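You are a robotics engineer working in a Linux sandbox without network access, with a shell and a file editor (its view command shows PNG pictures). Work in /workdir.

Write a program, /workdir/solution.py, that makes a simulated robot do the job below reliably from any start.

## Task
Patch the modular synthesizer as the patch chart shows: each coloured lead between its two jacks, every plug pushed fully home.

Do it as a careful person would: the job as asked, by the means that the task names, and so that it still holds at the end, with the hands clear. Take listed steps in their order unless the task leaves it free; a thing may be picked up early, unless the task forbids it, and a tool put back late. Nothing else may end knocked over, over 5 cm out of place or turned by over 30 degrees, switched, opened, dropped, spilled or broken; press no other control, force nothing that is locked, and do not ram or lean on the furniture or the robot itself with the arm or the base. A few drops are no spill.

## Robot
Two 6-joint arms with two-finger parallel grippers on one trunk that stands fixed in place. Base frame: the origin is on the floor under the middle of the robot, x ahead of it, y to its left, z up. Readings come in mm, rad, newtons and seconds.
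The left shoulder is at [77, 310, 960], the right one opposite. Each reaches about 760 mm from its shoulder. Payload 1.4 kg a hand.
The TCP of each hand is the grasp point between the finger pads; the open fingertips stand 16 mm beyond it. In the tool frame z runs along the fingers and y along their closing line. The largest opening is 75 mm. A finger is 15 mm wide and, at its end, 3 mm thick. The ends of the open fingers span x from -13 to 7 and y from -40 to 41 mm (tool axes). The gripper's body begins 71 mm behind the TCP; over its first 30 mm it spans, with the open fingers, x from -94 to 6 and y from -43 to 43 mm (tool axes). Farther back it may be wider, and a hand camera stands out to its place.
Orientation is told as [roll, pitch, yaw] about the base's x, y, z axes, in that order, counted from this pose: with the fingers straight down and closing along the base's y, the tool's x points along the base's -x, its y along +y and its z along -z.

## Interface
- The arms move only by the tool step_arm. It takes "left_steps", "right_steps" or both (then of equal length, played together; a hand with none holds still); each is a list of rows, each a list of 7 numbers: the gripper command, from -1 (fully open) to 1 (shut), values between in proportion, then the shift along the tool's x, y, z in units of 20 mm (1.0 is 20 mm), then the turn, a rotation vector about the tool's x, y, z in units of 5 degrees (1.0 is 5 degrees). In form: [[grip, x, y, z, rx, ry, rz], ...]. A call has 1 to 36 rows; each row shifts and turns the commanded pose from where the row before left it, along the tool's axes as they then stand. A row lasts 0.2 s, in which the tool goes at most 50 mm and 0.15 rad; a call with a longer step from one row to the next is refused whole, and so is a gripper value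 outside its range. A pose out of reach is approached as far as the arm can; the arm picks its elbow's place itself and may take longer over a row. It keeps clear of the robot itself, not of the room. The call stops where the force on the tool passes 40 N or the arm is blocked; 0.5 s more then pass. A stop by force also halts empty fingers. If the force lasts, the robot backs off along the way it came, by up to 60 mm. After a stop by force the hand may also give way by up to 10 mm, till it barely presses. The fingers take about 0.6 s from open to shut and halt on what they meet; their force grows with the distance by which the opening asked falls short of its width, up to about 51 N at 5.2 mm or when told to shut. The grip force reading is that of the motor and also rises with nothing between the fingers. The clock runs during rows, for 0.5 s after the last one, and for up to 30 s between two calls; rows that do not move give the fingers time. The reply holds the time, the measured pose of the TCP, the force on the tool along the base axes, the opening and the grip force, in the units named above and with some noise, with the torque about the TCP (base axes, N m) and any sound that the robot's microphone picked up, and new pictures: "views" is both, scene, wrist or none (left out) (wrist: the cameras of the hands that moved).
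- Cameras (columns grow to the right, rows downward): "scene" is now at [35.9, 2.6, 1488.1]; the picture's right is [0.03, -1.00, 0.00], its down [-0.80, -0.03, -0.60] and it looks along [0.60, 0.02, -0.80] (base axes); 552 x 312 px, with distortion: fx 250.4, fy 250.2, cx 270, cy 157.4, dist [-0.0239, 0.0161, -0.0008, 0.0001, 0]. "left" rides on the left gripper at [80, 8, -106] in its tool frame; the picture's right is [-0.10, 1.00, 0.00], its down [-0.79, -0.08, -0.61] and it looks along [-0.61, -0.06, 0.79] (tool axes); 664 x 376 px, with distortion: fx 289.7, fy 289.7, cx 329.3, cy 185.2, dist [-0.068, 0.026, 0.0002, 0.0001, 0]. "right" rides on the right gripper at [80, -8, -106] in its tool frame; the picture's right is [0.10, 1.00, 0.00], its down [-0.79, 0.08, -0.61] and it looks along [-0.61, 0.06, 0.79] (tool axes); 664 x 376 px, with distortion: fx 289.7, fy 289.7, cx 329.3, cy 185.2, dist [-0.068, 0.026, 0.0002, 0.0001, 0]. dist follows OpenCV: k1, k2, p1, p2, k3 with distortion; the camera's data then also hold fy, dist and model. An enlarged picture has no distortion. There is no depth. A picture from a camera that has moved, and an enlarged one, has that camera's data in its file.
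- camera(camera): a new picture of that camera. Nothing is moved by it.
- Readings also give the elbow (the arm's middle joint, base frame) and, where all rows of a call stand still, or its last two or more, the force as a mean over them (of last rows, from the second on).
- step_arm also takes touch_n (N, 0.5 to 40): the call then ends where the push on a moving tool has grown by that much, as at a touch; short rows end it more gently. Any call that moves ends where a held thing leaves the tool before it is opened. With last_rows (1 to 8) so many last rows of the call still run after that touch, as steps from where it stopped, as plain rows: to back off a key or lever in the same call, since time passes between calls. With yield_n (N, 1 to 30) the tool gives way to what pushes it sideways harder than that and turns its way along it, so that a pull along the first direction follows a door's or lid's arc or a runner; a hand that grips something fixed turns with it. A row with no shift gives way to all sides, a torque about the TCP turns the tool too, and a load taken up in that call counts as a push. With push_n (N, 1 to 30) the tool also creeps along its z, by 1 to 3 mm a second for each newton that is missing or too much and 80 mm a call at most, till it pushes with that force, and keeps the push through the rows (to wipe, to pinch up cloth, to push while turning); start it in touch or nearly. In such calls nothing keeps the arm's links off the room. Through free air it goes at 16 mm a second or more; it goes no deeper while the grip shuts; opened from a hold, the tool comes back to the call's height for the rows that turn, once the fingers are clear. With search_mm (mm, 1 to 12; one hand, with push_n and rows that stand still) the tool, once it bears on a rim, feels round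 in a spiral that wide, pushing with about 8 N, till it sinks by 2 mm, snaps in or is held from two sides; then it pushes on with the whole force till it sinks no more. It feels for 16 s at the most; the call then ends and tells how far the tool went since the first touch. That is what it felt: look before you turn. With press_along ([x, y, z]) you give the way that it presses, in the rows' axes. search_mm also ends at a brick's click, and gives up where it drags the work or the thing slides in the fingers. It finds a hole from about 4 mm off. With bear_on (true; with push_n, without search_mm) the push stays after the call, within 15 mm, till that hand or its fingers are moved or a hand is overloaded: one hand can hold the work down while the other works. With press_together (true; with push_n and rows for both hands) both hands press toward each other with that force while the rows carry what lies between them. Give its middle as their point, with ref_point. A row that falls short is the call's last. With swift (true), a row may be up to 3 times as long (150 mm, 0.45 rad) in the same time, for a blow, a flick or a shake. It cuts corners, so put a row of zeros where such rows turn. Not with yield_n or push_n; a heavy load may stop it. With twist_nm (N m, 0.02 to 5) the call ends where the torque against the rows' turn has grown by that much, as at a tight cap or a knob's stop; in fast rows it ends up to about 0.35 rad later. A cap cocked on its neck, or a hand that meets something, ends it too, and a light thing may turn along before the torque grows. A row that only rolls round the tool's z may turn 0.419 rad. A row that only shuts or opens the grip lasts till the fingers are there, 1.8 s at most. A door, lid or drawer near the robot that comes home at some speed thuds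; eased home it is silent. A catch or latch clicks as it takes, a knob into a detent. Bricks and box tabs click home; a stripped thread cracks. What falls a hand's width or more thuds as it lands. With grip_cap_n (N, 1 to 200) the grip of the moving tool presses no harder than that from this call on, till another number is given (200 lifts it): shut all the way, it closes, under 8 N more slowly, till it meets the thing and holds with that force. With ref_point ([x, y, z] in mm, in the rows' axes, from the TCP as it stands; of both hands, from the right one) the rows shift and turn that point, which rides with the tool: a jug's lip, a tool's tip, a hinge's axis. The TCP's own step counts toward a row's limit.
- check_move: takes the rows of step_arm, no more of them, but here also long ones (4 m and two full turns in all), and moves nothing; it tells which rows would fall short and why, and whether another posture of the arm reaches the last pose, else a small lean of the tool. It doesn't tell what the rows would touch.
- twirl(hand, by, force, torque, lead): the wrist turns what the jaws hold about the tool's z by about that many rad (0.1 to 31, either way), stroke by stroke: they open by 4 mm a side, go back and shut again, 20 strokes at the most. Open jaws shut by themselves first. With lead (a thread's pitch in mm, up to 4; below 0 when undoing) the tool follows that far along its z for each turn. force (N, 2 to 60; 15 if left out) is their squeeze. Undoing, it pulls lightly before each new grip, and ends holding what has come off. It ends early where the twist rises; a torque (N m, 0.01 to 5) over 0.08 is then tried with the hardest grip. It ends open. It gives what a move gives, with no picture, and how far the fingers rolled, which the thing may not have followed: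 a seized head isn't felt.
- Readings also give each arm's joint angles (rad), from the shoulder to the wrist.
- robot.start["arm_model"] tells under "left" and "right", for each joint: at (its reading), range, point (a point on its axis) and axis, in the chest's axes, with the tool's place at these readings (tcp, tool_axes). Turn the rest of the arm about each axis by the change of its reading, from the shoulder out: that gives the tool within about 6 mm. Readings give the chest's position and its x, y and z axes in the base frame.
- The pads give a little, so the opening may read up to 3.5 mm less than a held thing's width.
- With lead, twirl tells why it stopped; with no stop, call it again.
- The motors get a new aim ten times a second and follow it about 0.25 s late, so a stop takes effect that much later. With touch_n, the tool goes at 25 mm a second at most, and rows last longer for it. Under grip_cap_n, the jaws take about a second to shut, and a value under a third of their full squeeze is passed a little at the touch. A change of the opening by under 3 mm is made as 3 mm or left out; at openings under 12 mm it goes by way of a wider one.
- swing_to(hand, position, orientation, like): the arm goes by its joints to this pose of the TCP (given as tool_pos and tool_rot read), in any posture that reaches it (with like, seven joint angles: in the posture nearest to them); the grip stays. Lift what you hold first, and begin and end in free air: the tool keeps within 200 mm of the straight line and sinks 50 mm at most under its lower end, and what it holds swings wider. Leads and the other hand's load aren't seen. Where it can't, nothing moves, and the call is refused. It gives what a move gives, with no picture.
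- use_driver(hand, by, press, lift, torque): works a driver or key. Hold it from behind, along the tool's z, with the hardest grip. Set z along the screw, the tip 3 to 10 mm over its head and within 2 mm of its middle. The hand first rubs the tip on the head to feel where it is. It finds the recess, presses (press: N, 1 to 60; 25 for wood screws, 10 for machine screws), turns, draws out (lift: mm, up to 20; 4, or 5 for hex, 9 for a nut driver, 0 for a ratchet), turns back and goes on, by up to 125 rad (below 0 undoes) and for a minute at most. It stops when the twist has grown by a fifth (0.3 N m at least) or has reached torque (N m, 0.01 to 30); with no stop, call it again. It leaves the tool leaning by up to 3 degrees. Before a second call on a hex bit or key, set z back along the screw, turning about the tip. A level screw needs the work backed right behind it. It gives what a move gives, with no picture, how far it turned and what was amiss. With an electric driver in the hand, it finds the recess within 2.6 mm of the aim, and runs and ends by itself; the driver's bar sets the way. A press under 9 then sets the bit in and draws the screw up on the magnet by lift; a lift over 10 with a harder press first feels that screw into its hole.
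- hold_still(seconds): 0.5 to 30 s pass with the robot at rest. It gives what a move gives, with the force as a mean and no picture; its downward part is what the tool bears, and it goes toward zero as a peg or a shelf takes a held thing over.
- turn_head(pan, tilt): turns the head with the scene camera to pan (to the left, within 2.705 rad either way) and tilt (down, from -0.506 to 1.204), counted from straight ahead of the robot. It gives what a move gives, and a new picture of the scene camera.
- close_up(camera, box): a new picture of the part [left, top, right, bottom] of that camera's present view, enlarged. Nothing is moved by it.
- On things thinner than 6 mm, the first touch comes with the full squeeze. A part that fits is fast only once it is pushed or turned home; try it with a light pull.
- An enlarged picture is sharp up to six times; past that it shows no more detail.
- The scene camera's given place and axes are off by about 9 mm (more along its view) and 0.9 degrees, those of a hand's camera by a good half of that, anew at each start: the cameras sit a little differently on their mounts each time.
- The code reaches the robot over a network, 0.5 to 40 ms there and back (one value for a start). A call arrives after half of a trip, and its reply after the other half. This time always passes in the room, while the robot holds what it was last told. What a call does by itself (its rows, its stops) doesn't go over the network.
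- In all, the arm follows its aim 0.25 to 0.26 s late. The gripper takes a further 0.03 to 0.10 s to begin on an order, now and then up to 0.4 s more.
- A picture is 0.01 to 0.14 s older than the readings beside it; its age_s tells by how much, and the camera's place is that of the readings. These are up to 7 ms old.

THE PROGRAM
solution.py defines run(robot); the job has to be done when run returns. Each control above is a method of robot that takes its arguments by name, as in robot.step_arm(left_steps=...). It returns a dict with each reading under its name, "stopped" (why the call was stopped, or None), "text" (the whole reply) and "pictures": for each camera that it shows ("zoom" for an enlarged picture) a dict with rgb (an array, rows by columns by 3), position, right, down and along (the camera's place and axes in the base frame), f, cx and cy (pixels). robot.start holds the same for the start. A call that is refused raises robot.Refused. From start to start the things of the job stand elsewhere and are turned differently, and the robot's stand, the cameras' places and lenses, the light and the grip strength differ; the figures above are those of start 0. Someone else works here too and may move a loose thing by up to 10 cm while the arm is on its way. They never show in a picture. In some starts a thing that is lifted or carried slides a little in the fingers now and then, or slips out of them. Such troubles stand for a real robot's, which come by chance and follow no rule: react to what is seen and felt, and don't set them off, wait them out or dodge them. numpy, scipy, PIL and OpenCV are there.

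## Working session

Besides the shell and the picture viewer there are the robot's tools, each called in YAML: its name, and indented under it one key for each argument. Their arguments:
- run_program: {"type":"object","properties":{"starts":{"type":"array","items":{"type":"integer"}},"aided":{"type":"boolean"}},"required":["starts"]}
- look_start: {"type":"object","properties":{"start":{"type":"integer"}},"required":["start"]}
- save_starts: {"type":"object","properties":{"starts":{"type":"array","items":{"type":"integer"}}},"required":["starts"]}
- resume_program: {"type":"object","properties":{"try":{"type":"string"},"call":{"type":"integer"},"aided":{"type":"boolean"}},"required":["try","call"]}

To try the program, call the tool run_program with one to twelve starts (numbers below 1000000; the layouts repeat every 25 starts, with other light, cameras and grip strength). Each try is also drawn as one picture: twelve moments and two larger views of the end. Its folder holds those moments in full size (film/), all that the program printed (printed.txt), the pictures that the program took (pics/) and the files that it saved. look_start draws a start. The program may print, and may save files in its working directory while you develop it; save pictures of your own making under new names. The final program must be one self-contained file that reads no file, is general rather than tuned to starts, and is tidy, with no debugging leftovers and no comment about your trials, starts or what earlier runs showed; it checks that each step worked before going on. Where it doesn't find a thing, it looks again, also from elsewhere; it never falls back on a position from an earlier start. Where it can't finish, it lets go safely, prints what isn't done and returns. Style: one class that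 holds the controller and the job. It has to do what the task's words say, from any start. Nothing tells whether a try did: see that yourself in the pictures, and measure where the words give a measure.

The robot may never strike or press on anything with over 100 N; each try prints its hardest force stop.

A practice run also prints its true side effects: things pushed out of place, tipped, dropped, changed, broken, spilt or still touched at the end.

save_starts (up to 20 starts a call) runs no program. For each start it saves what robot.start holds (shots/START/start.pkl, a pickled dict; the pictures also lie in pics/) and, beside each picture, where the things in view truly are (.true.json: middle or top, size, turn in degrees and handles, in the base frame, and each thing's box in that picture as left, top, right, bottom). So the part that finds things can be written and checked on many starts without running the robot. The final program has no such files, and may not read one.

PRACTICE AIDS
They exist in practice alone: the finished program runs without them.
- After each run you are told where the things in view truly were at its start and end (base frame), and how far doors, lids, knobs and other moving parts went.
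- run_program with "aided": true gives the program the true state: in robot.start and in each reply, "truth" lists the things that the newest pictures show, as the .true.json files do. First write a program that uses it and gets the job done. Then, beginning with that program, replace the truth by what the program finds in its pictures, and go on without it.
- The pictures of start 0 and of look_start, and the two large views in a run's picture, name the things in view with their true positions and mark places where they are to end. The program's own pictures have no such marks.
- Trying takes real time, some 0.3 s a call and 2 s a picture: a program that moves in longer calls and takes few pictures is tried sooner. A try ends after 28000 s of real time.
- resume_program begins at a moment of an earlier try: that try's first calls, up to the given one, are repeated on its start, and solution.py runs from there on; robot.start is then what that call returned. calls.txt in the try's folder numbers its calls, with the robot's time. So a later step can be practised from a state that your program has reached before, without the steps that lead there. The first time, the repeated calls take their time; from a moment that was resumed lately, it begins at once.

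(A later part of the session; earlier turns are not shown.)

```bash
cd /workdir && sed -n 1,420p part2.py
```

```text
Pinch = namedtuple('Pinch', 'pose width way plug lead heading tilt')


class Patcher:
    ERROR_SIZES = np.r_[[0.03] * 3, [0.05] * 3, [0.002] * 3, [0.008] * 3, [12.0] * 3, [0.007] * 3, [1.0] * 3]
    HOLD = inv(pose(attitude(0, 30), (-17, 0, -2)) @ pose(p=-TIP))
    HEAD_POSES = [(0, 0.92), (0.3, 0.95), (-0.3, 0.95), (0, 0.8)]
    ROCKING = [(0, 0, 0), (0, 0, 9), (0, 9, 0), (0, 0, -9), (0, -9, 0)]

    def __init__(self, robot):
        self.robot = robot
        self.state = robot.start
        chest = pose(np.array(self.state['chest axes']).T, self.state['chest position'])
        self.base, self.limits, self.mount, self.views = {}, {}, {}, dict(self.state['pictures'])
        for hand in SIDE:
            model = self.state['arm_model'][hand]
            self.base[hand] = chest @ pose(p=(*model['point'][0][:2], model['point'][1][2]))
            self.limits[hand] = np.delete(model['range'], 2, 0).T + [[0.04], [-0.04]]
            self.mount[hand] = inv(self.reading(hand)) @ camera_pose(self.views[hand])
        self.command = {hand: self.reading(hand) for hand in SIDE}
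        self.grip = {hand: -1.0 for hand in SIDE}
        self.wound, self.halted = {hand: np.zeros(6) for hand in SIDE}, set()
        self.errors = {hand: np.zeros(len(self.ERROR_SIZES)) for hand in SIDE}
        self.sightings = {hand: [] for hand in SIDE}
        self.synth = self.board = self.head = self.chart = None
        self.head_error = np.eye(4)
        self.loose, self.gaps, self.seated, self.snapped = {}, {}, set(), False
        self.seating_force, self.full_pushes = 23.0, [0] * len(JACK_Y)
        self.tries = dict.fromkeys(HUES, 0)
        self.attempts, self.spots = {colour: [] for colour in HUES}, {colour: [] for colour in HUES}

    # ---- arm model

    def reading(self, hand):
        R = Rotation.from_euler('xyz', self.state[hand + '_tool_rot']).as_matrix()
        return pose(R @ FINGERS_DOWN, self.state[hand + '_tool_pos'])

    def joints(self, hand, T=None):
        return inverse(inv(self.base[hand]) @ (self.reading(hand) if T is None else T), SIDE[hand])[0]

    def modelled_tool(self, hand, q, torque, errors):
        return shifted(self.base[hand] @ forward(q + errors[:6] + errors[6:12] * torque, SIDE[hand]), errors[12:15])

    def true_pose(self, hand, T=None):
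        q = self.joints(hand, T)
        return self.modelled_tool(hand, q, gravity_torques(q, SIDE[hand]), self.errors[hand])

    def camera_in_tool(self, hand, errors=None):
        return nudge(self.mount[hand], (self.errors[hand] if errors is None else errors)[15:])

    def camera(self, hand):
        return self.true_pose(hand) @ self.camera_in_tool(hand)

    def calibrate(self, hand, camera):
        """Fit the arm's joint offsets and sag to all camera poses that were measured against the synth."""
        q = self.joints(hand)
        self.sightings[hand].append((q, gravity_torques(q, SIDE[hand]), camera))

        def cost(u):
            errors, terms = u * self.ERROR_SIZES, [u]
            mount = inv(self.camera_in_tool(hand, errors))
            for q, torque, seen in self.sightings[hand]:
                D = inv(self.modelled_tool(hand, q, torque, errors)) @ seen @ mount
                terms += [D[:3, 3] / 0.8, cv2.Rodrigues(D[:3, :3])[0].ravel() / 0.005]
            return np.concatenate(terms)

        fit = least_squares(cost, self.errors[hand] / self.ERROR_SIZES, max_nfev=4)
        self.errors[hand] = fit.x * self.ERROR_SIZES

    def stretch(self, hand, T):
        return inverse(inv(shifted(self.base[hand], self.errors[hand][12:15])) @ T, SIDE[hand])[1]

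    def solve(self, hand, T):
        """Joint readings that put the tool truly at the poses T, and the room left to the arm's limits."""
        errors = self.errors[hand]
        q, stretch = inverse(inv(shifted(self.base[hand], errors[12:15])) @ T, SIDE[hand])
        q = q - errors[:6]
        if q.ndim == 1:
            q = q - errors[6:12] * gravity_torques(q, SIDE[hand])
        low, high = self.limits[hand]
        room = np.minimum(MAX_STRETCH - stretch, T[..., 0, :] @ [*HAND_CAMERA, 1] - STAND_FRONT) / 100
        return q, np.minimum(room, np.minimum(q - low, high - q).min(-1))

    def reaches(self, hand, T):
        return self.solve(hand, T)[1] > 0

    def posture(self, hand, q):
        q = np.clip(q, *self.limits[hand])
        q[2] = max(q[2], 0.36)
        return self.base[hand] @ forward(q, SIDE[hand])

    def command_for(self, hand, T):
        return self.posture(hand, self.solve(hand, T)[0])

    def aim(self, hand):
        return self.true_pose(hand, self.command[hand])

    # ---- motion

    def call(self, name, **arguments):
        reply = getattr(self.robot, name)(**arguments)
        if 'left_tool_pos' in reply:
            self.state = reply
        self.snapped |= 'heard: snap' in reply['text']
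        return reply

    def play(self, commands, rest=0, **options):
        """Send the hands together through their commanded poses, one a row; tells whether all rows ran."""
        rows, here = {hand: [] for hand in commands}, dict(self.command)
        for i in range(max(map(len, commands.values())) + rest):
            steps = {}
            for hand, poses in commands.items():
                A, B = here[hand], poses[min(i, len(poses) - 1)]
                wound = self.wound[hand] + 0.7 * (self.joints(hand, B) - self.joints(hand, A))
                self.wound[hand], here[hand] = np.clip(wound, -JOINT_PLAY, JOINT_PLAY), B
                steps[hand] = A[:3, :3], turn_of(A[:3, :3].T @ B[:3, :3]), B[:3, 3] - A[:3, 3]
            count = 1 + int(max(max(norm(shift) / 49, norm(swing) / 0.148) for _, swing, shift in steps.values()))
            for hand, (R, swing, shift) in steps.items():
                rows[hand] += [np.r_[self.grip[hand], (R @ turn(swing * k / count)).T @ shift / count / 20,
                                     swing / count / np.radians(5)].tolist() for k in range(count)]
        for first in range(0, max(map(len, rows.values())), 36):
            reply = self.call('step_arm', **{hand + '_steps': rows[hand][first:first + 36] for hand in rows}, **options)
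            if reply['stopped'] or 'out of reach' in reply['text']:
                self.command.update({hand: self.reading(hand) for hand in commands})
                self.halted.update(SIDE if reply['stopped'] else commands)
                return False
        self.command = here
        return True

    def line(self, hand, targets, step):
        """Commanded poses along straight lines through true poses."""
        here, commands = self.aim(hand), []
        for target in targets:
            swing, shift = turn_of(here[:3, :3].T @ target[:3, :3]), target[:3, 3] - here[:3, 3]
            count = 1 + int(max(norm(shift) / step, norm(swing) / 0.135))
            commands += [self.command_for(hand, shifted(nudge(here, np.r_[swing * part, 0, 0, 0]), shift * part))
                         for part in np.arange(1, count + 1) / count]
            here = target
        return commands

    def settling(self, targets):
        """Rows of rest after a move: an arm that is nearly straight sways for a while."""
        return int(np.clip(max(self.stretch(hand, T) - 465 for hand, T in targets.items()) / 5, 0, 6))

    def move(self, paths, step=40.0, rest=0):
        rest += self.settling({hand: targets[-1] for hand, targets in paths.items()})
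        return self.play({hand: self.line(hand, targets, step) for hand, targets in paths.items()}, rest)

    def above(self, hand, T, height):
        """A pose over another one; a high one is drawn in toward the shoulder if it would stretch the arm."""
        T = shifted(T, height * UP)
        inward = (self.base[hand][:3, 3] - T[:3, 3]) * [1, 1, 0]
        return shifted(T, np.clip(self.stretch(hand, T) - 480, 0, max(height - 50, 0)) * inward / norm(inward))

    def miss(self, hand, T):
        return T[:3, 3] - self.true_pose(hand)[:3, 3]

    def approach(self, hand, T):
        """Commands for a short, slow move that make up for the joints' lag, and for their friction where they turn back."""
        need = self.solve(hand, T)[0] - self.joints(hand)
        need += np.sign(need) * np.minimum(1.5 * np.abs(need), JOINT_PLAY - np.sign(need) * self.wound[hand])
        q, count = self.joints(hand, self.command[hand]), 1 + int(norm(self.miss(hand, T)) / 14)
        return [self.posture(hand, q + need * (i + 1) / count) for i in range(count)]

    def ease(self, targets):
        return self.play({hand: self.approach(hand, T) for hand, T in targets.items()}, self.settling(targets) // 2)

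    def loaded(self, hand, command, force, offset=(0, 0, 0)):
        """A command changed so that the soft arm, held where it is, presses with a force at or beside its fingertips."""
        errors, q = self.errors[hand], self.joints(hand)
        q = q + errors[:6] + errors[6:12] * gravity_torques(q, SIDE[hand])
        frames, axes = link_frames(q, SIDE[hand])
        force, offset = np.array([force, offset]) @ self.base[hand][:3, :3]
        point = apply(forward(q, SIDE[hand]), TIP) + offset
        torque = [axis @ np.cross(point - frame[:3, 3], force) / 1000 for frame, axis in zip(frames, axes)]
        return self.posture(hand, self.joints(hand, command) + torque / JOINT_STIFFNESS)

    def set_jaws(self, hand, width):
        self.grip[hand] = float(np.clip(1 - width / 37.5, -1, 1))

    def jaws(self, hand, width, **options):
        self.set_jaws(hand, width)
        self.play({hand: [self.command[hand]]}, **options)
        return self.width(hand)

    def width(self, hand):
        return self.state[hand + '_gripper_width']

    def park(self, hands=tuple(SIDE)):
        """Lift the hands straight up, then take them out of the head camera's view."""
        for _ in range(3):
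            paths = {}
            for hand in hands:
                here, parked = self.aim(hand), pose(attitude(0, 10), (280, 430 * SIDE[hand], 960))
                if norm(here[:3, 3] - parked[:3, 3]) > 20:
                    rise = 0 if self.synth is None else max(0, 130 - apply(inv(self.synth) @ here, TIP)[2])
                    outward = 0.6 * rise * SIDE[hand] * (self.width(hand) < 1)
                    paths[hand] = [shifted(self.above(hand, here, rise), (0, outward, 0)), parked]
            if not paths or self.move(paths):
                break
        for hand in self.halted.intersection(hands):
            self.anchor(hand)

    def anchor(self, hand):
        """After a stop the commanded pose is known only roughly: set it anew where the hand stands."""
        T = self.command[hand] = self.reading(hand)
        self.halted.remove(hand)
        try:
            self.call('swing_to', hand=hand, position=T[:3, 3].tolist(), like=list(self.state[hand + '_joint angles']),
                      orientation=Rotation.from_matrix(T[:3, :3] @ FINGERS_DOWN).as_euler('xyz').tolist())
        except self.robot.Refused:
            pass

    # ---- the bench

    def at(self, heading, tilt, point, synth=None, roll=0):
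        """The tool pose with the fingertips at a point of the synth's frame."""
        return (self.synth if synth is None else synth) @ pose(attitude(heading, tilt, roll), point) @ pose(p=-TIP)

    def grounded(self, T, height):
        """A tool pose lowered or raised till the fingertips are that far over the board or the table."""
        tip = apply(T, TIP)
        return shifted(T, (self.ground(tip) + height - tip[2]) * UP)

    def on_ground(self, points, height=0.0):
        """Points seen by the head, slid along their sight lines to a height over the board or the table."""
        eye, points = self.head[:3, 3], np.asarray(points)

        def slid(z):
            return eye + (points - eye) * ((eye[2] - z - height) / (eye[2] - points[..., 2]))[..., None]

        return slid(self.ground(slid(self.board[2, 3] + BOARD_Z)))

    def ground(self, points, margin=0):
        x, y, _ = np.moveaxis(apply(inv(self.board), points), -1, 0)
        on_board = (np.abs(y) < 210 + margin) & (np.abs(x - 85) < 220 + margin)
        return self.board[2, 3] + np.where(on_board, BOARD_Z, TABLE_Z)

    def clearance(self, poses, width, plugs):
        """The gripper's least distance from the synth and the ground, and that of its fingers from lesser things."""
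        points = np.einsum('nij,mj->nmi', poses[:, :3, :3], hand_points(width)) + poses[:, None, :3, 3]
        local, height = apply(inv(self.synth), points), points[..., 2] - self.ground(points, 4)
        body = [box_distance(local, (-2, -177, -50), (CASE_D + 2, 177, CASE_H + 2)),
                box_distance(local, (48, -160, 0), (70, 160, 84)), height[:, 24:]]
        fingers = [np.where(height[:, :8] < -5, -1, 99)]
        fingers += [box_distance(local[:, :20], (-45, JACK_Y[jack] - 7, 22), (0, JACK_Y[jack] + 7, 38))
                    for jack in self.gaps]
        fingers += [box_distance(apply(inv(plug), points[:, :12]), (-PLUG_L - 6, -6, -30), (PIN_L, 6, 6))
                    for plug in plugs]
        return np.hstack(body).min(1), np.hstack(fingers).min(1)

    def out_of_sight(self, hand, poses, point):
        """Whether the synth hides a point from a hand's camera while the hand hovers over these poses."""
        eyes = (poses @ self.mount[hand])[:, :3, 3] + HOVER * UP
        sight = apply(inv(self.synth), point + (eyes - point) * np.linspace(0.1, 1, 10)[:, None, None])
        return box_distance(sight, (0, -177, -50), (CASE_D, 177, 80)).min(0) < 8

    # ---- seeing

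    def zoom(self, camera, points, margin=0):
        """An enlarged picture of points given in the camera's frame."""
        view = self.views[camera]
        size = np.array(view['rgb'].shape[1::-1], float)
        uv = np.clip(project(view, points), 0, size)
        half = np.maximum((np.ptp(uv, axis=0) / 2 + margin) / size, 1 / 12).max().clip(0, 0.5) * size
        middle = np.clip((uv.min(0) + uv.max(0)) / 2, half, size - half)
        box = [float(value) for value in (*(middle - half), *(middle + half))]
        return self.call('close_up', camera=camera, box=box)['pictures']['zoom']

    def look_at(self, frame, *ranges):
        return self.zoom('scene', apply(inv(self.head) @ frame, list(itertools.product(*ranges))))

    def turn_head(self, pan, tilt):
        view = self.call('turn_head', pan=pan, tilt=tilt)['pictures']['scene']
        self.head = camera_pose(view) @ self.head_error
        return view

    def find_synth(self):
        """Find the synth for the first time, and learn from it how the head's camera is tilted."""
        for head_pose in self.HEAD_POSES:
            view = self.turn_head(*head_pose)
            for guess in search_top(view, self.head, (710, 750, 790))[:6:2]:
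                picture = self.look_at(guess, (0, CASE_D), (-200, 200), (0, CASE_H))
                T, count, _ = track_synth(picture, search_panel(picture, inv(self.head) @ guess, 40))
                if count > 170:
                    self.synth = self.board = level(self.head @ T)
                    self.head_error = inv(self.head) @ self.synth @ inv(T)
                    self.head = self.synth @ inv(T)
                    return True
        return False

    def synth_guesses(self):
        yield self.synth
        yield from search_top(self.call('camera', camera='scene')['pictures']['scene'], self.head, [self.board[2, 3]])[:4]

    def follow_synth(self):
        """Bring the synth's place up to date; gives the head's picture of it and its pose there, or None."""
        for guess in self.synth_guesses():
            picture = self.look_at(guess, (-50, CASE_D), (-190, 190), (0, CASE_H))
            T, count, share = track_synth(picture, inv(self.head) @ guess, (8, 5, 3, 2, 1.2, 1))
            if count > 150 and share > 0.75:
                self.synth = level(self.head @ T)
                self.synth[2, 3] = self.board[2, 3]
                return picture, T
        return None

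    def find_chart(self):
        for left, right in ((240, -240), (420, -60), (60, -420), (450, -450)):
            self.chart = read_chart(self.look_at(self.synth, (330, 450), (left, right), (0, 330)))
            if self.chart:
                return True
        return False

    def sight_fingertips(self, hand):
        """The shift of a hand's camera that accounts for where it sees the open fingertips, or None."""
        half = self.width(hand) / 2 + 1.2
        tips = apply(inv(self.mount[hand]), [(7, -half, 16), (7, half, 16)])
        picture = self.zoom(hand, tips, 40)
        found = [find_fingertip(picture, tip) for tip in tips]
        if any(pixel is None for pixel in found):
            return None
        fit = least_squares(lambda x: (project(picture, tips - x) - found).ravel(), np.zeros(3))
        return fit.x if np.abs(fit.fun).max() < 6 and norm(fit.x) < 28 else None

    def mark_fingers(self, hand, picture):
        picture['fingers'] = np.zeros(picture['rgb'].shape[:2], np.float32)
        for hull in finger_hulls(self.width(hand) + 2):
            uv = project(picture, apply(inv(self.camera_in_tool(hand)), hull))
            cv2.fillConvexPoly(picture['fingers'], cv2.convexHull(np.int32(uv)), 1)
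        return picture

    def sight_synth(self, hand, guess=None):
        """The synth's pose as a hand's camera has it, or None. Without a fresh guess it is also searched for."""
        picture = self.mark_fingers(hand, self.call('camera', camera=hand)['pictures'][hand])
        start = inv(self.camera(hand)) @ (self.synth if guess is None else guess)
        fits = [track_synth(picture, start)]
        if guess is None or fits[0][2] < 0.6:
            fits.append(track_synth(picture, search_panel(picture, start)))
        T, count, share = max(fits, key=lambda fit: fit[1])
        return self.camera(hand) @ T if count >= 55 and share >= 0.55 else None

    def raised(self, point, height):
        """Where a point that the head saw on the ground is, if it really lies that much higher."""
        return point + (self.head[:3, 3] - point) * height / (self.head[2, 3] - point[2])

    def sight_plug(self, hand, colour, guess):
        """The pose of a lying plug as a hand's camera has it, or None if none lies near the guess."""
        camera, middle = self.camera(hand), apply(guess, PLUG_MIDDLE)
        picture = self.zoom(hand, apply(inv(camera), middle + list(itertools.product((-34, 34), (-34, 34), (0, 20)))))
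        image = with_glare(picture, tinted(picture, colour), int(16 * picture['f'] / apply(inv(camera), middle)[2]))
        headings, found = np.radians(heading_of(guess) + np.arange(-24, 25, 6)), []
        for height in (0, 8, 16, 24):
            place = self.raised(middle, height)
            found += [(norm(apply(plug, PLUG_MIDDLE) - place) + height / 3 - 20 * score, plug)
                      for score, plug in find_plugs(picture, image, camera, place, (22, 22), headings) if score > 0.4]
        if not found:
            return None
        plug = min(found, key=lambda item: item[0])[1]
        changes = [(roll, pitch, 0, 0, 0, 0) for pitch in (0, 0.25, -0.25) for roll in (0, 0.35, -0.35, 0.7)]
        T, agree = match_plug(picture, colour, inv(camera) @ plug, (0.2, 0.1, 0.1, 5, 4, 5), changes)
        return camera @ T if agree > 0.4 else None

    def sight_cable(self, hand, colour, point, way):
        """Where a hand's camera has the cable that should lie at a point, or None."""
        camera, aside = self.camera(hand), np.cross(UP, way)
        heights, offsets = np.meshgrid(np.arange(0, 25, 4), np.arange(-26, 26.1, 0.5), indexing='ij')
        places = np.array([self.raised(point, height) for height in heights[:, 0]])[:, None] + offsets[..., None] * aside
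        points = apply(inv(camera), places[:, :, None] + np.arange(-8, 9)[:, None] * way)
        picture = self.zoom(hand, points.reshape(-1, 3), 10)
        shade = sample(tinted(picture, colour), project(picture, points), 0).mean(2)
        shade = cv2.filter2D(shade, -1, np.hanning(13)[None] / 6)
        best = np.unravel_index((shade - np.abs(offsets) / 100 - heights / 120).argmax(), shade.shape)
        return places[best] if shade[best] > 0.3 and abs(offsets[best]) < 23 else None

    def sight_held(self, hand, colour):
        """The pose in the tool of the plug between the fingers, or None."""
        mount = self.camera_in_tool(hand)
        picture = self.mark_fingers(hand, self.zoom(hand, apply(inv(mount) @ self.HOLD, PLUG_SURFACE), 20))
        changes = [(0, pitch, 0, 0, 0, lift) for lift in (0, 4, -5) for pitch in (0, 0.17, -0.17, 0.34, -0.34)]
        T, agree = match_plug(picture, colour, inv(mount) @ self.HOLD, (0.03, 0.08, 0.02, 4, 1, 2), changes)
        return mount @ T if agree > 0.4 else None

    def look_over(self):
        """The head's picture of the bench; behind the synth, where glare is worst, its colours come from a closer one."""
        wide = self.look_at(self.board, (-170, 330), (-400, 400), (0,))
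        close = self.look_at(self.board, (0, 310), (-220, 220), (0,))
        for picture in (wide, close):
            restore_yellow(picture, inv(self.head) @ self.synth)
        rows, columns = np.indices(wide['rgb'].shape[:2])
        uv = project(close, np.stack([columns - wide['cx'], rows - wide['cy'], 0 * rows + wide['f']], -1))
        for colour in HUES:
            closer = sample(tinted(close, colour), uv)
            wide[colour] = np.where(np.isnan(closer), tinted(wide, colour), closer)
        return wide

    def survey(self):
        """See from the head which jacks hold their plugs, how deep, and where the other plugs lie."""
        self.park()
        seen = self.follow_synth()
        if seen is None:
            return False
        picture, T = seen
        restore_yellow(picture, T)
        self.gaps = {}
        for colour, jacks in self.chart.items():
            image = tinted(picture, colour)
            for jack in jacks:
                middle = np.array([-PLUG_L / 2 - 5, JACK_Y[jack], JACK_Z])
                for score, plug in find_plugs(picture, image, inv(T), middle, (9, 3), [0.0])[:1]:
                    plug[1, 3] = JACK_Y[jack]
                    fitted = fit_plug(picture, colour, T @ plug, (0.5, 0.02, 0.02, 3, 0.5, 0.1), (2, 1))[0]
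                    gap = -(inv(T) @ fitted)[0, 3]
                    if score > 0.45 and gap < PIN_L - 1:
                        self.gaps[jack] = gap
        self.overview = self.look_over()
        self.loose = {colour: self.find_loose(colour) for colour in self.chart}
        return True
```

```bash
cd /workdir && sed -n 420,889p part2.py
```

```text
    def find_loose(self, colour):
        missing, image = len(self.open_jacks(colour)), tinted(self.overview, colour)
        middle, half = apply(self.board, [80, 0, 0]), np.array([280, 430])
        rows, columns = np.nonzero(flatten(self.overview, image, self.head, middle, half) > 0.7)
        if not missing or len(rows) < 60:
            return []
        low, high = np.array([columns.min(), rows.min()]), np.array([columns.max(), rows.max()])
        plugs = []
        for score, plug in find_plugs(self.overview, image, self.head, middle + [*((low + high) // 2 - half), 0],
                                      (high - low) // 2 + 3):
            centre = self.on_ground(apply(plug, PLUG_MIDDLE), PLUG_W / 2)
            plug = pose(plug[:3, :3], centre + plug[:3, 0] * PLUG_L / 2)
            ends = apply(inv(self.synth) @ plug, [(0, 0, 0), PLUG_MIDDLE])
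            if score > 0.45 and box_distance(ends, (-5, -172, -50), (CASE_D, 172, 50)).min() > 0:
                plugs.append(plug)
        return plugs[:missing]

    def clutter(self, colour, poses, width):
        """How much of other leads lies where the fingers would close."""
        image = np.max([tinted(self.overview, other) for other in HUES if other != colour], 0)
        line = [(HEEL[0], y, HEEL[2]) for y in np.linspace(-width / 2 - 4, width / 2 + 4, 15)]
        points = np.einsum('nij,mj->nmi', poses[:, :3, :3], line) + poses[:, None, :3, 3]
        return sample(image, project(self.overview, apply(inv(self.head), points)), 0).max(1)

    # ---- planning

    def open_jacks(self, colour):
        return [jack for jack in self.chart[colour] if jack not in self.gaps]

    def is_home(self, jack):
        return self.gaps.get(jack, PIN_L) < 3.2 and (jack in self.seated or self.full_pushes[jack] >= 3)

    def plugs_besides(self, plug):
        return [other for plugs in self.loose.values() for other in plugs if other is not plug]

    def staleness(self, colour, poses):
        """How often the fingers have been set down in about this way before."""
        count = np.zeros(len(poses))
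        for T in self.attempts[colour]:
            count += (norm(poses[:, :3, 3] - T[:3, 3], axis=1)
                      + 30 * norm(poses[:, :3, 1] - T[:3, 1], axis=1)) < 12
        return count

    def jacks_for(self, colour, hand):
        return [jack for jack in self.open_jacks(colour) if hand in self.plan_seating(jack, 6)]

    def can_finish(self, colour, hand):
        return self.jacks_for(colour, hand) == self.open_jacks(colour)

    def choose_jack(self, colour, hand, plug):
        """The nearest jack that a hand can put a plug into, unless the other plug has more use for it."""
        y, partner = apply(inv(self.synth), plug[:3, 3])[1], self.partner(colour, plug)
        jacks = sorted(self.jacks_for(colour, hand), key=lambda jack: abs(JACK_Y[jack] - y))
        if len(jacks) > 1 and partner is not None and abs(y - JACK_Y[jacks[1]]) < abs(partner[1] - JACK_Y[jacks[1]]) < 160:
            return jacks[1]
        return jacks[0] if jacks else None

    def plan_grasps(self, colour):
        """Ways to take a lying plug: cost, hand, plug, and its jack, or None if it is to be laid out for the other hand."""
        plans = []
        for plug, hand in itertools.product(self.loose[colour], SIDE):
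            x, y, _ = apply(inv(self.synth), plug[:3, 3])
            grasp, jack = plug @ inv(self.HOLD), self.choose_jack(colour, hand, plug)
            slack = min(self.solve(hand, T)[1] for T in (grasp, shifted(grasp, 50 * UP)))
            body, fingers = np.ravel(self.clearance(shifted(grasp, 3 * UP)[None], 22, self.plugs_besides(plug)))
            stale = self.staleness(colour, grasp[None])[0]
            if slack > 0.02 and body > 8 and fingers > 0 and stale < 2 and (x < 0 or abs(y) > 177):
                cost = 0.1 / slack + 4 / (fingers + 2) + self.clutter(colour, grasp[None], 24)[0] + 2 * stale
                cost += 8 if jack is None else np.abs(JACK_Y[self.jacks_for(colour, hand)] - y).min() / 100
                plans.append((cost, hand, plug, jack))
        return plans

    def plan_pinches(self, colour):
        """Ways to pinch a lead's cable so as to lay it elsewhere: cost, hand, pinch."""
        ends = [(plug, plug, range(3, 24, 2)) for plug in self.loose[colour]]
        if not ends:
            ends = [(None, self.synth @ pose(p=(-self.gaps[jack], JACK_Y[jack], JACK_Z)), range(18, 48, 2))
                    for jack in self.chart[colour] if jack in self.gaps]
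        headings, tilts = (grid.ravel() for grid in np.meshgrid(np.arange(-114, 115, 6), np.arange(15, 49, 3)))
        attitudes = np.array([attitude(*pair) for pair in zip(headings, tilts)])
        plans, finishers = [], [hand for hand in SIDE if self.can_finish(colour, hand)]
        for plug, end, places in ends:
            cable = trace_cable(self.overview, tinted(self.overview, colour), self.head, end, self.board[2, 3])
            for i, hand in itertools.product([i for i in places if i + 2 < len(cable)], SIDE):
                point, way, slip = self.on_ground(cable[i], 3) - 3 * UP, cable[i - 2] - cable[i + 2], 5 * i + 5
                if plug is None:
                    way, slip = -way, CABLE_L - slip
                turned = np.abs((np.degrees(np.arctan2(way[1], way[0])) - headings + 180) % 360 - 180)
                skew = np.minimum(turned, 180 - turned)
                poses = np.tile(np.eye(4), (len(headings), 1, 1))
                poses[:, :3, :3], poses[:, :3, 3] = attitudes, point - attitudes @ (HEEL - [2, 0, 0])
                slack = self.solve(hand, poses)[1]
                for width, least, most in ((32, 0, 30), (42, 30, 45), (54, 45, 58)):
                    able = np.flatnonzero((slack > 0) & (skew >= least) & (skew < most))
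                    if not len(able) or apply(inv(self.board), point)[0] < -128:
                        continue
                    body, fingers = self.clearance(poses[able], width, self.plugs_besides(None))
                    cost = (abs(slip - 30) / 40 + 2 * (slip > 50) + skew[able] / 30 + np.abs(tilts[able] - 25) / 15
                            + 0.1 / (slack[able] + 0.03) + np.maximum(self.stretch(hand, poses[able]) - 470, 0) / 15
                            + np.maximum(25 - body, 0) / 6 + 4 * (turned[able] > 90)
                            + 5 * self.clutter(colour, poses[able], width) + 2 * self.staleness(colour, poses[able])
                            + 99 * ((body < 8) | (fingers < 3) | self.out_of_sight(hand, poses[able], point)))
                    cost += 3 * (hand not in finishers)
                    cost += 6 * any((other[1, 3] - point[1]) * SIDE[hand] > 0 and other[0, 3] > self.synth[0, 3] + CASE_D
                                    for name in HUES if name != colour for other in self.loose[name])
                    best = able[cost.argmin()]
                    if cost.min() < 99:
                        pinch = Pinch(poses[best], width, way / norm(way), plug, slip + PLUG_L + CONE_L,
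                                      -95 * SIDE[hand] * (turned[best] > 90), min(35, tilts[best]))
                        plans.append((cost.min(), hand, pinch))
        return plans

    def partner(self, colour, plug):
        """Where a lead's other plug is, in the synth's frame; None if it wasn't seen."""
        places = [(0, JACK_Y[jack], JACK_Z) for jack in self.chart[colour] if jack in self.gaps]
        places += [apply(inv(self.synth), other[:3, 3]) for other in self.loose[colour] if other is not plug]
        return places[0] if places else None

    def plan_spot(self, colour, hand, plug, lead, near):
        """Where to set down fingers that have a plug some way ahead of them, so that it lies free: x and y."""
        x, ys = max(-38 - lead, -116), np.arange(-330, 331, 10.0)
        spots = np.array([self.synth @ pose(p=(x + lead, y, 0)) for y in ys])
        spots[:, 2, 3] = self.ground(spots[:, :3, 3]) + PLUG_W / 2
        grasps, apart = spots @ inv(self.HOLD), np.abs(ys - near)
        fingers = np.min([self.clearance(spots @ pose(p=(10, 0, 0)) @ inv(self.HOLD), width, self.plugs_besides(plug))[1]
                          for width in (0, 22)], 0)
        clutter = np.max([self.clutter(colour, spots @ pose(p=(along, 0, 0)) @ inv(self.HOLD), 44)
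                          for along in (-24, -12, 0, 12)], 0)
        unfit = ((apart < 55) | (self.solve(hand, grasps)[1] < 0.1)
                 | (self.ground(spots[:, :3, 3], 22) != self.ground(spots[:, :3, 3], -22))
                 | ((x + lead > -25) & (np.abs(ys) < 215)))
        cost = (np.abs(ys[:, None] - JACK_Y[self.open_jacks(colour)]).min(1) / 100 + np.maximum(apart - 110, 0) / 12
                + np.maximum(np.hypot(x, apart) + lead - CABLE_L - 40, 0) / 10
                + np.maximum(10 - fingers, 0) / 2 + 5 * clutter + 12 * unfit
                + 3 * sum(np.abs(ys - y) < 35 for y in self.spots[colour]))
        self.spots[colour].append(ys[cost.argmin()])
        return x, self.spots[colour][-1]

    def plan_seating(self, jack, gap, synth=None):
        """For each hand that can push a plug home while the other holds the synth down: its pose, and those of holds."""
        plans = {}
        for hand, side in SIDE.items():
            push = self.at(0, 55, (-gap - 13, JACK_Y[jack], JACK_Z - 1), synth)
            holds = [self.at(70 * side, 47, (22, JACK_Y[jack] - side * apart, CASE_H + 2), synth, 45 * side)
                     for apart in (76, 100, 130) if abs(JACK_Y[jack] - side * apart) < 168]
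            if holds and self.solve(OTHER[hand], holds[0])[1] > 0.1 and self.reaches(hand, push):
                plans[hand] = push, holds
        return plans

    # ---- steps of the job

    def measure_cameras(self):
        """Correct each hand camera's place once two pictures, before different bits of bare table, agree on it."""
        shifts = {hand: [] for hand in SIDE}
        for x, y, z in ((-135, 380, 120), (-140, 340, 100), (-120, 360, 100), (-140, 290, 90), (-140, 110, 80)):
            self.move({hand: [pose(attitude(0, 0), self.synth[:3, 3] + (x, y * SIDE[hand], z))] for hand in shifts}, rest=1)
            for hand, shift in [(hand, self.sight_fingertips(hand)) for hand in shifts]:
                if shift is not None:
                    alike = [other for other in shifts[hand] if norm(other - shift) < 1]
                    shifts[hand].append(shift)
                    if alike:
                        self.mount[hand] = self.mount[hand] @ pose(p=np.mean(alike + [shift], 0))
                        del shifts[hand]
            if not shifts:
                return True
        return False

    def measure_arms(self):
        """Learn where the hands truly are by looking at the synth from several postures."""
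        middle = self.synth[:3, 3] * [1, 0.5, 1]
        for hand in SIDE:
            self.set_jaws(hand, 0)
        for heading, tilt, x, y, spread, z in ((0, 25, -80, 0, 110, 150), (0, 30, -50, 100, 110, 70),
                                               (0, 45, -60, -100, 110, 80), (35, 28, 40, 0, 130, 150),
                                               (0, 30, -70, 0, 110, 110), (15, 20, -100, 0, 140, 90)):
            if min(map(len, self.sightings.values())) >= 4:
                break
            self.move({hand: [pose(attitude(-side * heading, tilt), middle + (x, y + side * spread, z))]
                       for hand, side in SIDE.items()}, 30, rest=1)
            for hand in SIDE:
                seen = self.sight_synth(hand)
                if seen is not None:
                    self.calibrate(hand, self.synth @ inv(seen) @ self.camera(hand))
        return min(map(len, self.sightings.values())) >= 2

    def hover(self, colour, hand, T, width):
        self.attempts[colour].append(T)
        self.set_jaws(hand, width)
        return self.move({hand: [self.above(hand, T, HOVER + height) for height in (100, 65, 35, 12, 0)]}, rest=1)

    def take_cable(self, colour, hand, pinch):
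        if not self.hover(colour, hand, pinch.pose, pinch.width):
            return False
        expected = apply(pinch.pose, HEEL - [2, 0, 0]) + 2 * UP
        found = self.sight_cable(hand, colour, expected, pinch.way)
        if found is None:
            return False
        T = shifted(pinch.pose, found - expected - min(found[2] - expected[2], 8) * UP)
        if not (self.ease({hand: shifted(T, 14 * UP)}) and self.ease({hand: shifted(T, -4 * UP)})):
            return False
        return self.miss(hand, T)[2] > -12 and 0.7 < self.jaws(hand, 0, grip_cap_n=25) < 6

    def tow(self, hand, targets):
        """Carry a pinched cable in short stretches, but no farther once it pulls back on the hand."""
        commands = self.line(hand, targets, 20)
        for first in range(0, len(commands), 2):
            if not self.play({hand: commands[first:first + 2]}) or norm(self.miss(hand, self.aim(hand))) > 16:
                return False
        return True

    def shift_lead(self, colour, hand, pinch, near):
        """Draw a pinched cable over the others, so that its plug comes to lie free."""
        heading, tilt = pinch.heading, pinch.tilt
        x, y = self.plan_spot(colour, hand, pinch.plug, pinch.lead, near)
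        start = apply(inv(self.synth) @ pinch.pose, TIP)
        height = 55 if start[0] < 0 else 110
        path = [shifted(self.true_pose(hand), height * UP)]
        path += [self.at(heading, tilt, (x, along, height)) for along in (start[1], y)]
        if self.tow(hand, path):
            self.move({hand: [self.grounded(path[-1], 6)]}, 18)
        else:
            self.move({hand: [self.true_pose(hand), self.grounded(self.true_pose(hand), 15)]}, 18)

    def fetch_lead(self, colour, hand, pinch):
        """Carry a hanging lead round the synth, and lay it out on the side of the hand that is to plug it in."""
        side, heading, tilt = SIDE[hand], pinch.heading, pinch.tilt
        x = min(apply(inv(self.synth) @ pinch.pose, TIP)[0], 140)
        carry = [self.above(hand, pinch.pose, height) for height in (45, 120)]
        carry += [self.at(heading, tilt, (x, 250 * side, 280)), self.at(heading, tilt, (0, 260 * side, 280))]
        drop, near = np.array([-15, 260 * side]), 280 * side
        if not self.can_finish(colour, hand):
            drop, near = np.array([-60, -85 * side]), -85 * side
            carry += [self.at(heading, 45, (drop[0], y, 300)) for y in (200 * side, drop[1])]
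        end = self.plan_spot(colour, hand, pinch.plug, pinch.lead, near)
        lower = [self.at(heading, tilt, (*point, z)) for point, z in ((drop, 150), ((drop + end) / 2, 70), (end, 25))]
        if self.move({hand: carry}, 28):
            self.move({hand: lower + [self.grounded(lower[-1], 6)]}, 18)

    def lay_lead(self, colour, hand, pinch):
        """Pinch the cable, and lay the lead where its plugs can be taken, apart from each other."""
        partner, x = self.partner(colour, pinch.plug), apply(inv(self.synth) @ pinch.pose, TIP)[0]
        if self.take_cable(colour, hand, pinch):
            if len(self.open_jacks(colour)) == 1 or (partner is not None and max(partner[0], x) < CASE_D):
                self.shift_lead(colour, hand, pinch, partner[1])
            else:
                self.fetch_lead(colour, hand, pinch)
        self.jaws(hand, 22)

    def holds_plug(self, hand):
        return 9 < self.width(hand) < 13.5

    def take_plug(self, colour, hand, plug):
        if not self.hover(colour, hand, plug @ inv(self.HOLD), 22):
            return False
        plug = self.sight_plug(hand, colour, plug)
        if plug is None:
            return False
        roll = (np.arctan2(plug[2, 1], plug[2, 2]) + np.pi / 4) % (np.pi / 2) - np.pi / 4
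        R = (level(plug)[:3, :3] @ turn([0, np.clip(-plug[2, 0], -0.05, 0.26), 0])
             @ turn([np.sign(roll) * np.clip(2 * (abs(roll) - 0.3), 0, 0.45), 0, 0]))
        grasp = pose(R, apply(plug, PLUG_MIDDLE) - R @ PLUG_MIDDLE) @ inv(self.HOLD)
        self.ease({hand: shifted(grasp, 16 * UP)})
        if norm(self.miss(hand, grasp)[:2]) > 3:
            self.ease({hand: shifted(grasp, 12 * UP)})
        self.ease({hand: grasp})
        if self.miss(hand, grasp)[2] < -5:
            return False
        self.jaws(hand, 0, grip_cap_n=200)
        return self.holds_plug(hand)

    def carry_plug(self, hand, T):
        """Go over the other leads, and round the synth's corner, to a tool pose."""
        ends = [(end, apply(inv(self.synth) @ end, TIP)) for end in (self.aim(hand), T)]
        over = [shifted(end, (58 - z) * UP) for end, (_, _, z) in ends]
        corners = [self.at(0, 30, (-47, np.clip(y, -205, 205), 58)) for _, (x, y, _) in ends if x > -40 and abs(y) > 177]
        return self.move({hand: [over[0], *corners, over[1], T]}, 24, rest=1) and self.holds_plug(hand)

    def pin_place(self, hand, jack, held, synth):
        """The pin's tip, counted from the jack's mouth."""
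        return apply(inv(synth) @ self.true_pose(hand) @ held, [PIN_L, 0, 0]) - [0, JACK_Y[jack], JACK_Z]

    def sight_pin(self, hand, jack, held, synth):
        seen = self.sight_synth(hand, synth)
        return self.pin_place(hand, jack, held, synth if seen is None else seen)

    def guide_pin(self, hand, point, held, synth):
        """Line the held plug's pin up just before a point of the panel, by sight; gives the synth as last seen."""
        for step in range(7):
            synth = self.sight_synth(hand, synth)
            if synth is None or not self.in_place(synth):
                return None
            frame = pose(level(synth)[:3, :3], apply(synth, point))
            plug = inv(frame) @ self.true_pose(hand) @ held
            pin = apply(plug, [PIN_L, 0, 0])
            askew = norm(turn_of(plug[:3, :3])[1:]) > 0.04
            if step == 6 or (not askew and -5.5 < pin[0] < 0 and np.hypot(pin[1], pin[2] / 2) < 0.8 + 0.15 * step):
                return synth
            far = askew or np.hypot(pin[1], pin[2]) > 4
            self.ease({hand: frame @ pose(p=(-PIN_L - 7, 0, 0)) @ inv(held) if far else
                       shifted(self.true_pose(hand), frame[:3, :3] @ ((max(pin[0], -3.5), 0, 0) - pin)
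                               - max(pin[0] + 2, 0) * frame[:3, 0])})

    def in_place(self, synth):
        return np.abs((inv(self.synth) @ synth)[:3, 3]).max() < 28

    def hold_synth(self, hand, holds):
        """Have a hand's shut fingertips stand on the synth's top, at the first of these poses that the other arm allows."""
        self.set_jaws(hand, 0)
        for hold in sorted(holds, key=lambda hold: norm(self.miss(hand, hold)) > 15):
            miss = self.miss(hand, hold)
            if max(norm(miss[:2]), abs(miss[2])) < 7:
                return True
            path = [shifted(self.true_pose(hand), max(miss[2] + 14, 0) * UP)]
            path += [shifted(self.above(hand, hold, height), (0, 0.7 * (height - 20) * SIDE[hand], 0))
                     for height in (70, 35, 20) if norm(miss) > height - 5]
            if (self.move({hand: path}, rest=1) and self.ease({hand: shifted(hold, 8 * UP)})
                    and self.ease({hand: shifted(hold, -3 * UP)})):
                return True
        return False

    def stroke(self, hand, start, way, force, travel):
        """Press the gripped plug along its pin, rock it and ease off, with the other hand's weight on the synth."""
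        other = OTHER[hand]
        top, weight = shifted(self.reading(other), -3 * UP), -24 * (UP + 0.025 * way)
        weight *= min(1, MAX_LAG / norm((self.loaded(other, top, weight) - top)[:3, 3]))
        ramp = [(part, (0, 0, 0)) for part in np.arange(6) / 6]
        parts = ramp + [(1, offset) for offset in self.ROCKING] + ramp[::-1]
        return self.play({hand: [self.loaded(hand, shifted(start, min(i / 6, 1) * travel * way), part * force * way, offset)
                                 for i, (part, offset) in enumerate(parts)],
                          other: [self.loaded(other, top, min(1, 0.1 + 1.2 * part) * weight) for part, _ in parts]})

    def feel_for_jack(self, hand, R, gap):
        """Touch the panel with the pin, and let it slide down in a zigzag, so that it drops into the jack below."""
        touch = self.approach(hand, shifted(self.true_pose(hand), max(gap + 1, 0) * R[:, 0]))
        beyond = shifted(touch[-1], 3 * R[:, 0])
        forces = [(3, (-1) ** (i // 2), -down) for i, down in enumerate(np.linspace(1, 5, 14))] + [(3, 0, 0)]
        self.play({hand: touch + [beyond] + [self.loaded(hand, beyond, R @ force) for force in forces] + [beyond]})

    def start_plug(self, colour, hand, jack):
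        """Press the held plug's pin into its jack till it sticks there; gives the gap left, or None."""
        synth = self.sight_synth(hand)
        plans = {} if synth is None or not self.in_place(synth) else self.plan_seating(jack, 6, level(synth))
        for aside in (0.4, 0.4, 2, -1.2, 0.4, 2, -1.2):
            if hand not in plans or not self.hold_synth(OTHER[hand], plans[hand][1]):
                return None
            held = self.sight_held(hand, colour)
            if held is None or norm(turn_of((inv(self.HOLD) @ held)[:3, :3])) > 0.28:
                return None
            synth = self.guide_pin(hand, (0, JACK_Y[jack] + aside, JACK_Z + 3), held, synth)
            if synth is None:
                return None
            R = level(synth)[:3, :3]
            self.feel_for_jack(hand, R, -self.pin_place(hand, jack, held, synth)[0])
            pin = self.sight_pin(hand, jack, held, synth)
            for force in (13, 18):
                if norm(pin[1:]) < 2.5 and self.hold_synth(OTHER[hand], plans[hand][1]):
                    self.stroke(hand, self.command[hand], R[:, 0], force, 0)
                    pin = self.sight_pin(hand, jack, held, synth)
                    if pin[0] > 5.5:
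                        self.move({hand: [self.true_pose(hand)]})
                        return max(PIN_L - pin[0], 0)
            self.ease({hand: shifted(self.true_pose(hand), -9 * R[:, 0])})
        return None

    def put_down(self, colour, hand, plug):
        """Lay the held plug on a free spot."""
        partner, lead = self.partner(colour, plug), -apply(inv(self.HOLD), TIP)[0]
        x, y = self.plan_spot(colour, hand, plug, lead, 280 * SIDE[hand] if partner is None else partner[1])
        self.carry_plug(hand, self.grounded(self.at(0, 30, (x, y, 0)), 7))

    def plug_in(self, colour, hand, plug, jack):
        """Take a lying plug to its jack and seat it; one that has no jack or won't enter is laid down again."""
        self.snapped, gap = False, None
        if self.take_plug(colour, hand, plug):
            if jack is not None and self.carry_plug(hand, self.at(0, 30, (-PIN_L - 33, JACK_Y[jack], JACK_Z - 2))):
                gap = self.start_plug(colour, hand, jack)
            if gap is None and self.width(hand) > 2:
                self.park([OTHER[hand]])
                self.put_down(colour, hand, plug)
        self.jaws(hand, 24)
        if gap is not None and self.snapped:
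            self.seated.add(jack)
        elif gap is not None and hand in self.plan_seating(jack, gap):
            self.seat(hand, jack, gap)

    def seat(self, hand, jack, gap):
        """Grip a started plug from behind, and push it home in ever firmer strokes."""
        other, push = OTHER[hand], self.plan_seating(jack, gap)[hand][0]
        self.set_jaws(hand, 24)
        first = shifted(self.aim(hand), 45 * UP) if norm(self.miss(hand, push)) < 50 else shifted(push, 110 * UP)
        synth = self.sight_synth(hand) if self.move({hand: [first, shifted(push, 40 * UP)]}, rest=1) else None
        plans = {} if synth is None or not self.in_place(synth) else self.plan_seating(jack, gap, level(synth))
        if hand not in plans or not self.hold_synth(other, plans[hand][1]):
            return
        (push, holds), way = plans[hand], level(synth)[:3, 0]
        self.ease({hand: shifted(push, 14 * UP)})
        self.ease({hand: push})
        self.snapped = False
        self.jaws(hand, 0, grip_cap_n=200)
        if self.holds_plug(hand):
            start = self.true_pose(hand)
            for force in np.arange(self.seating_force, 36, 3):
                travel = max(gap - 2 + self.miss(hand, start) @ way, 0)
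                ran = self.hold_synth(other, holds) and self.stroke(hand, self.reading(hand), way, force, travel)
                if self.snapped:
                    self.seating_force = np.clip(force - 3, 23, 29)
                    self.seated.add(jack)
                if self.snapped or not ran or norm(self.miss(hand, start)) > gap + 6:
                    break
            else:
                self.full_pushes[jack] += 1
        self.jaws(hand, 24)

    def next_step(self):
        """Do the most pressing thing that is left; tells whether there was any."""
        colours = [colour for colour in self.chart if self.tries[colour] < 14]
        for colour in colours:
            for jack in self.chart[colour]:
                if jack in self.gaps and not self.is_home(jack):
                    self.seated.discard(jack)
                    for hand in sorted(self.plan_seating(jack, self.gaps[jack]), key=lambda hand: -SIDE[hand] * JACK_Y[jack]):
                        self.tries[colour] += 1
                        self.seat(hand, jack, max(self.gaps[jack], 0))
                        return True
        colours = [colour for colour in colours if self.open_jacks(colour)]
        begun = [colour for colour in colours if len(self.open_jacks(colour)) == 1 or any(
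            apply(inv(self.synth), plug[:3, 3])[0] < CASE_D for plug in self.loose[colour])]
        for group in (begun, colours):
            for planner, step in ((self.plan_grasps, self.plug_in), (self.plan_pinches, self.lay_lead)):
                plans = [(colour, *min(found, key=lambda plan: plan[0])) for colour in group for found in [planner(colour)] if found]
                # A lead that has to change sides goes first, with those in its way, while the far side is free.
                first = {hand for colour, _, hand, *_ in plans if not self.can_finish(colour, hand)}
                if plans:
                    colour, _, *plan = min(plans, key=lambda plan: (plan[2] not in first, plan[1]))
                    self.tries[colour] += 1
                    step(colour, *plan)
                    return True
        return False

    def prepare(self):
        self.park()
        if not self.find_synth():
            return 'the synthesizer was not found'
        if not self.find_chart():
            return 'the patch chart could not be read'
        if not self.measure_cameras():
            return 'the hand cameras did not find the fingertips'
        if not self.measure_arms():
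            return 'the hand cameras did not find the synthesizer'
        return None

    def patch(self):
        """Work till nothing more can be planned; if the job isn't done then, look from another side."""
        for head_pose in self.HEAD_POSES[1:] + self.HEAD_POSES[:1]:
            while self.survey() and self.next_step():
                pass
            if all(self.is_home(jack) for jacks in self.chart.values() for jack in jacks):
                return
            self.turn_head(*head_pose)

    def run(self):
        trouble = self.prepare()
        if trouble:
            return print('Not done:', trouble)
        self.patch()
        for colour, jacks in self.chart.items():
            for jack in jacks:
                if not self.is_home(jack):
                    print(f'Not done: the {colour} plug is not home in jack {jack + 1} from the left')
```

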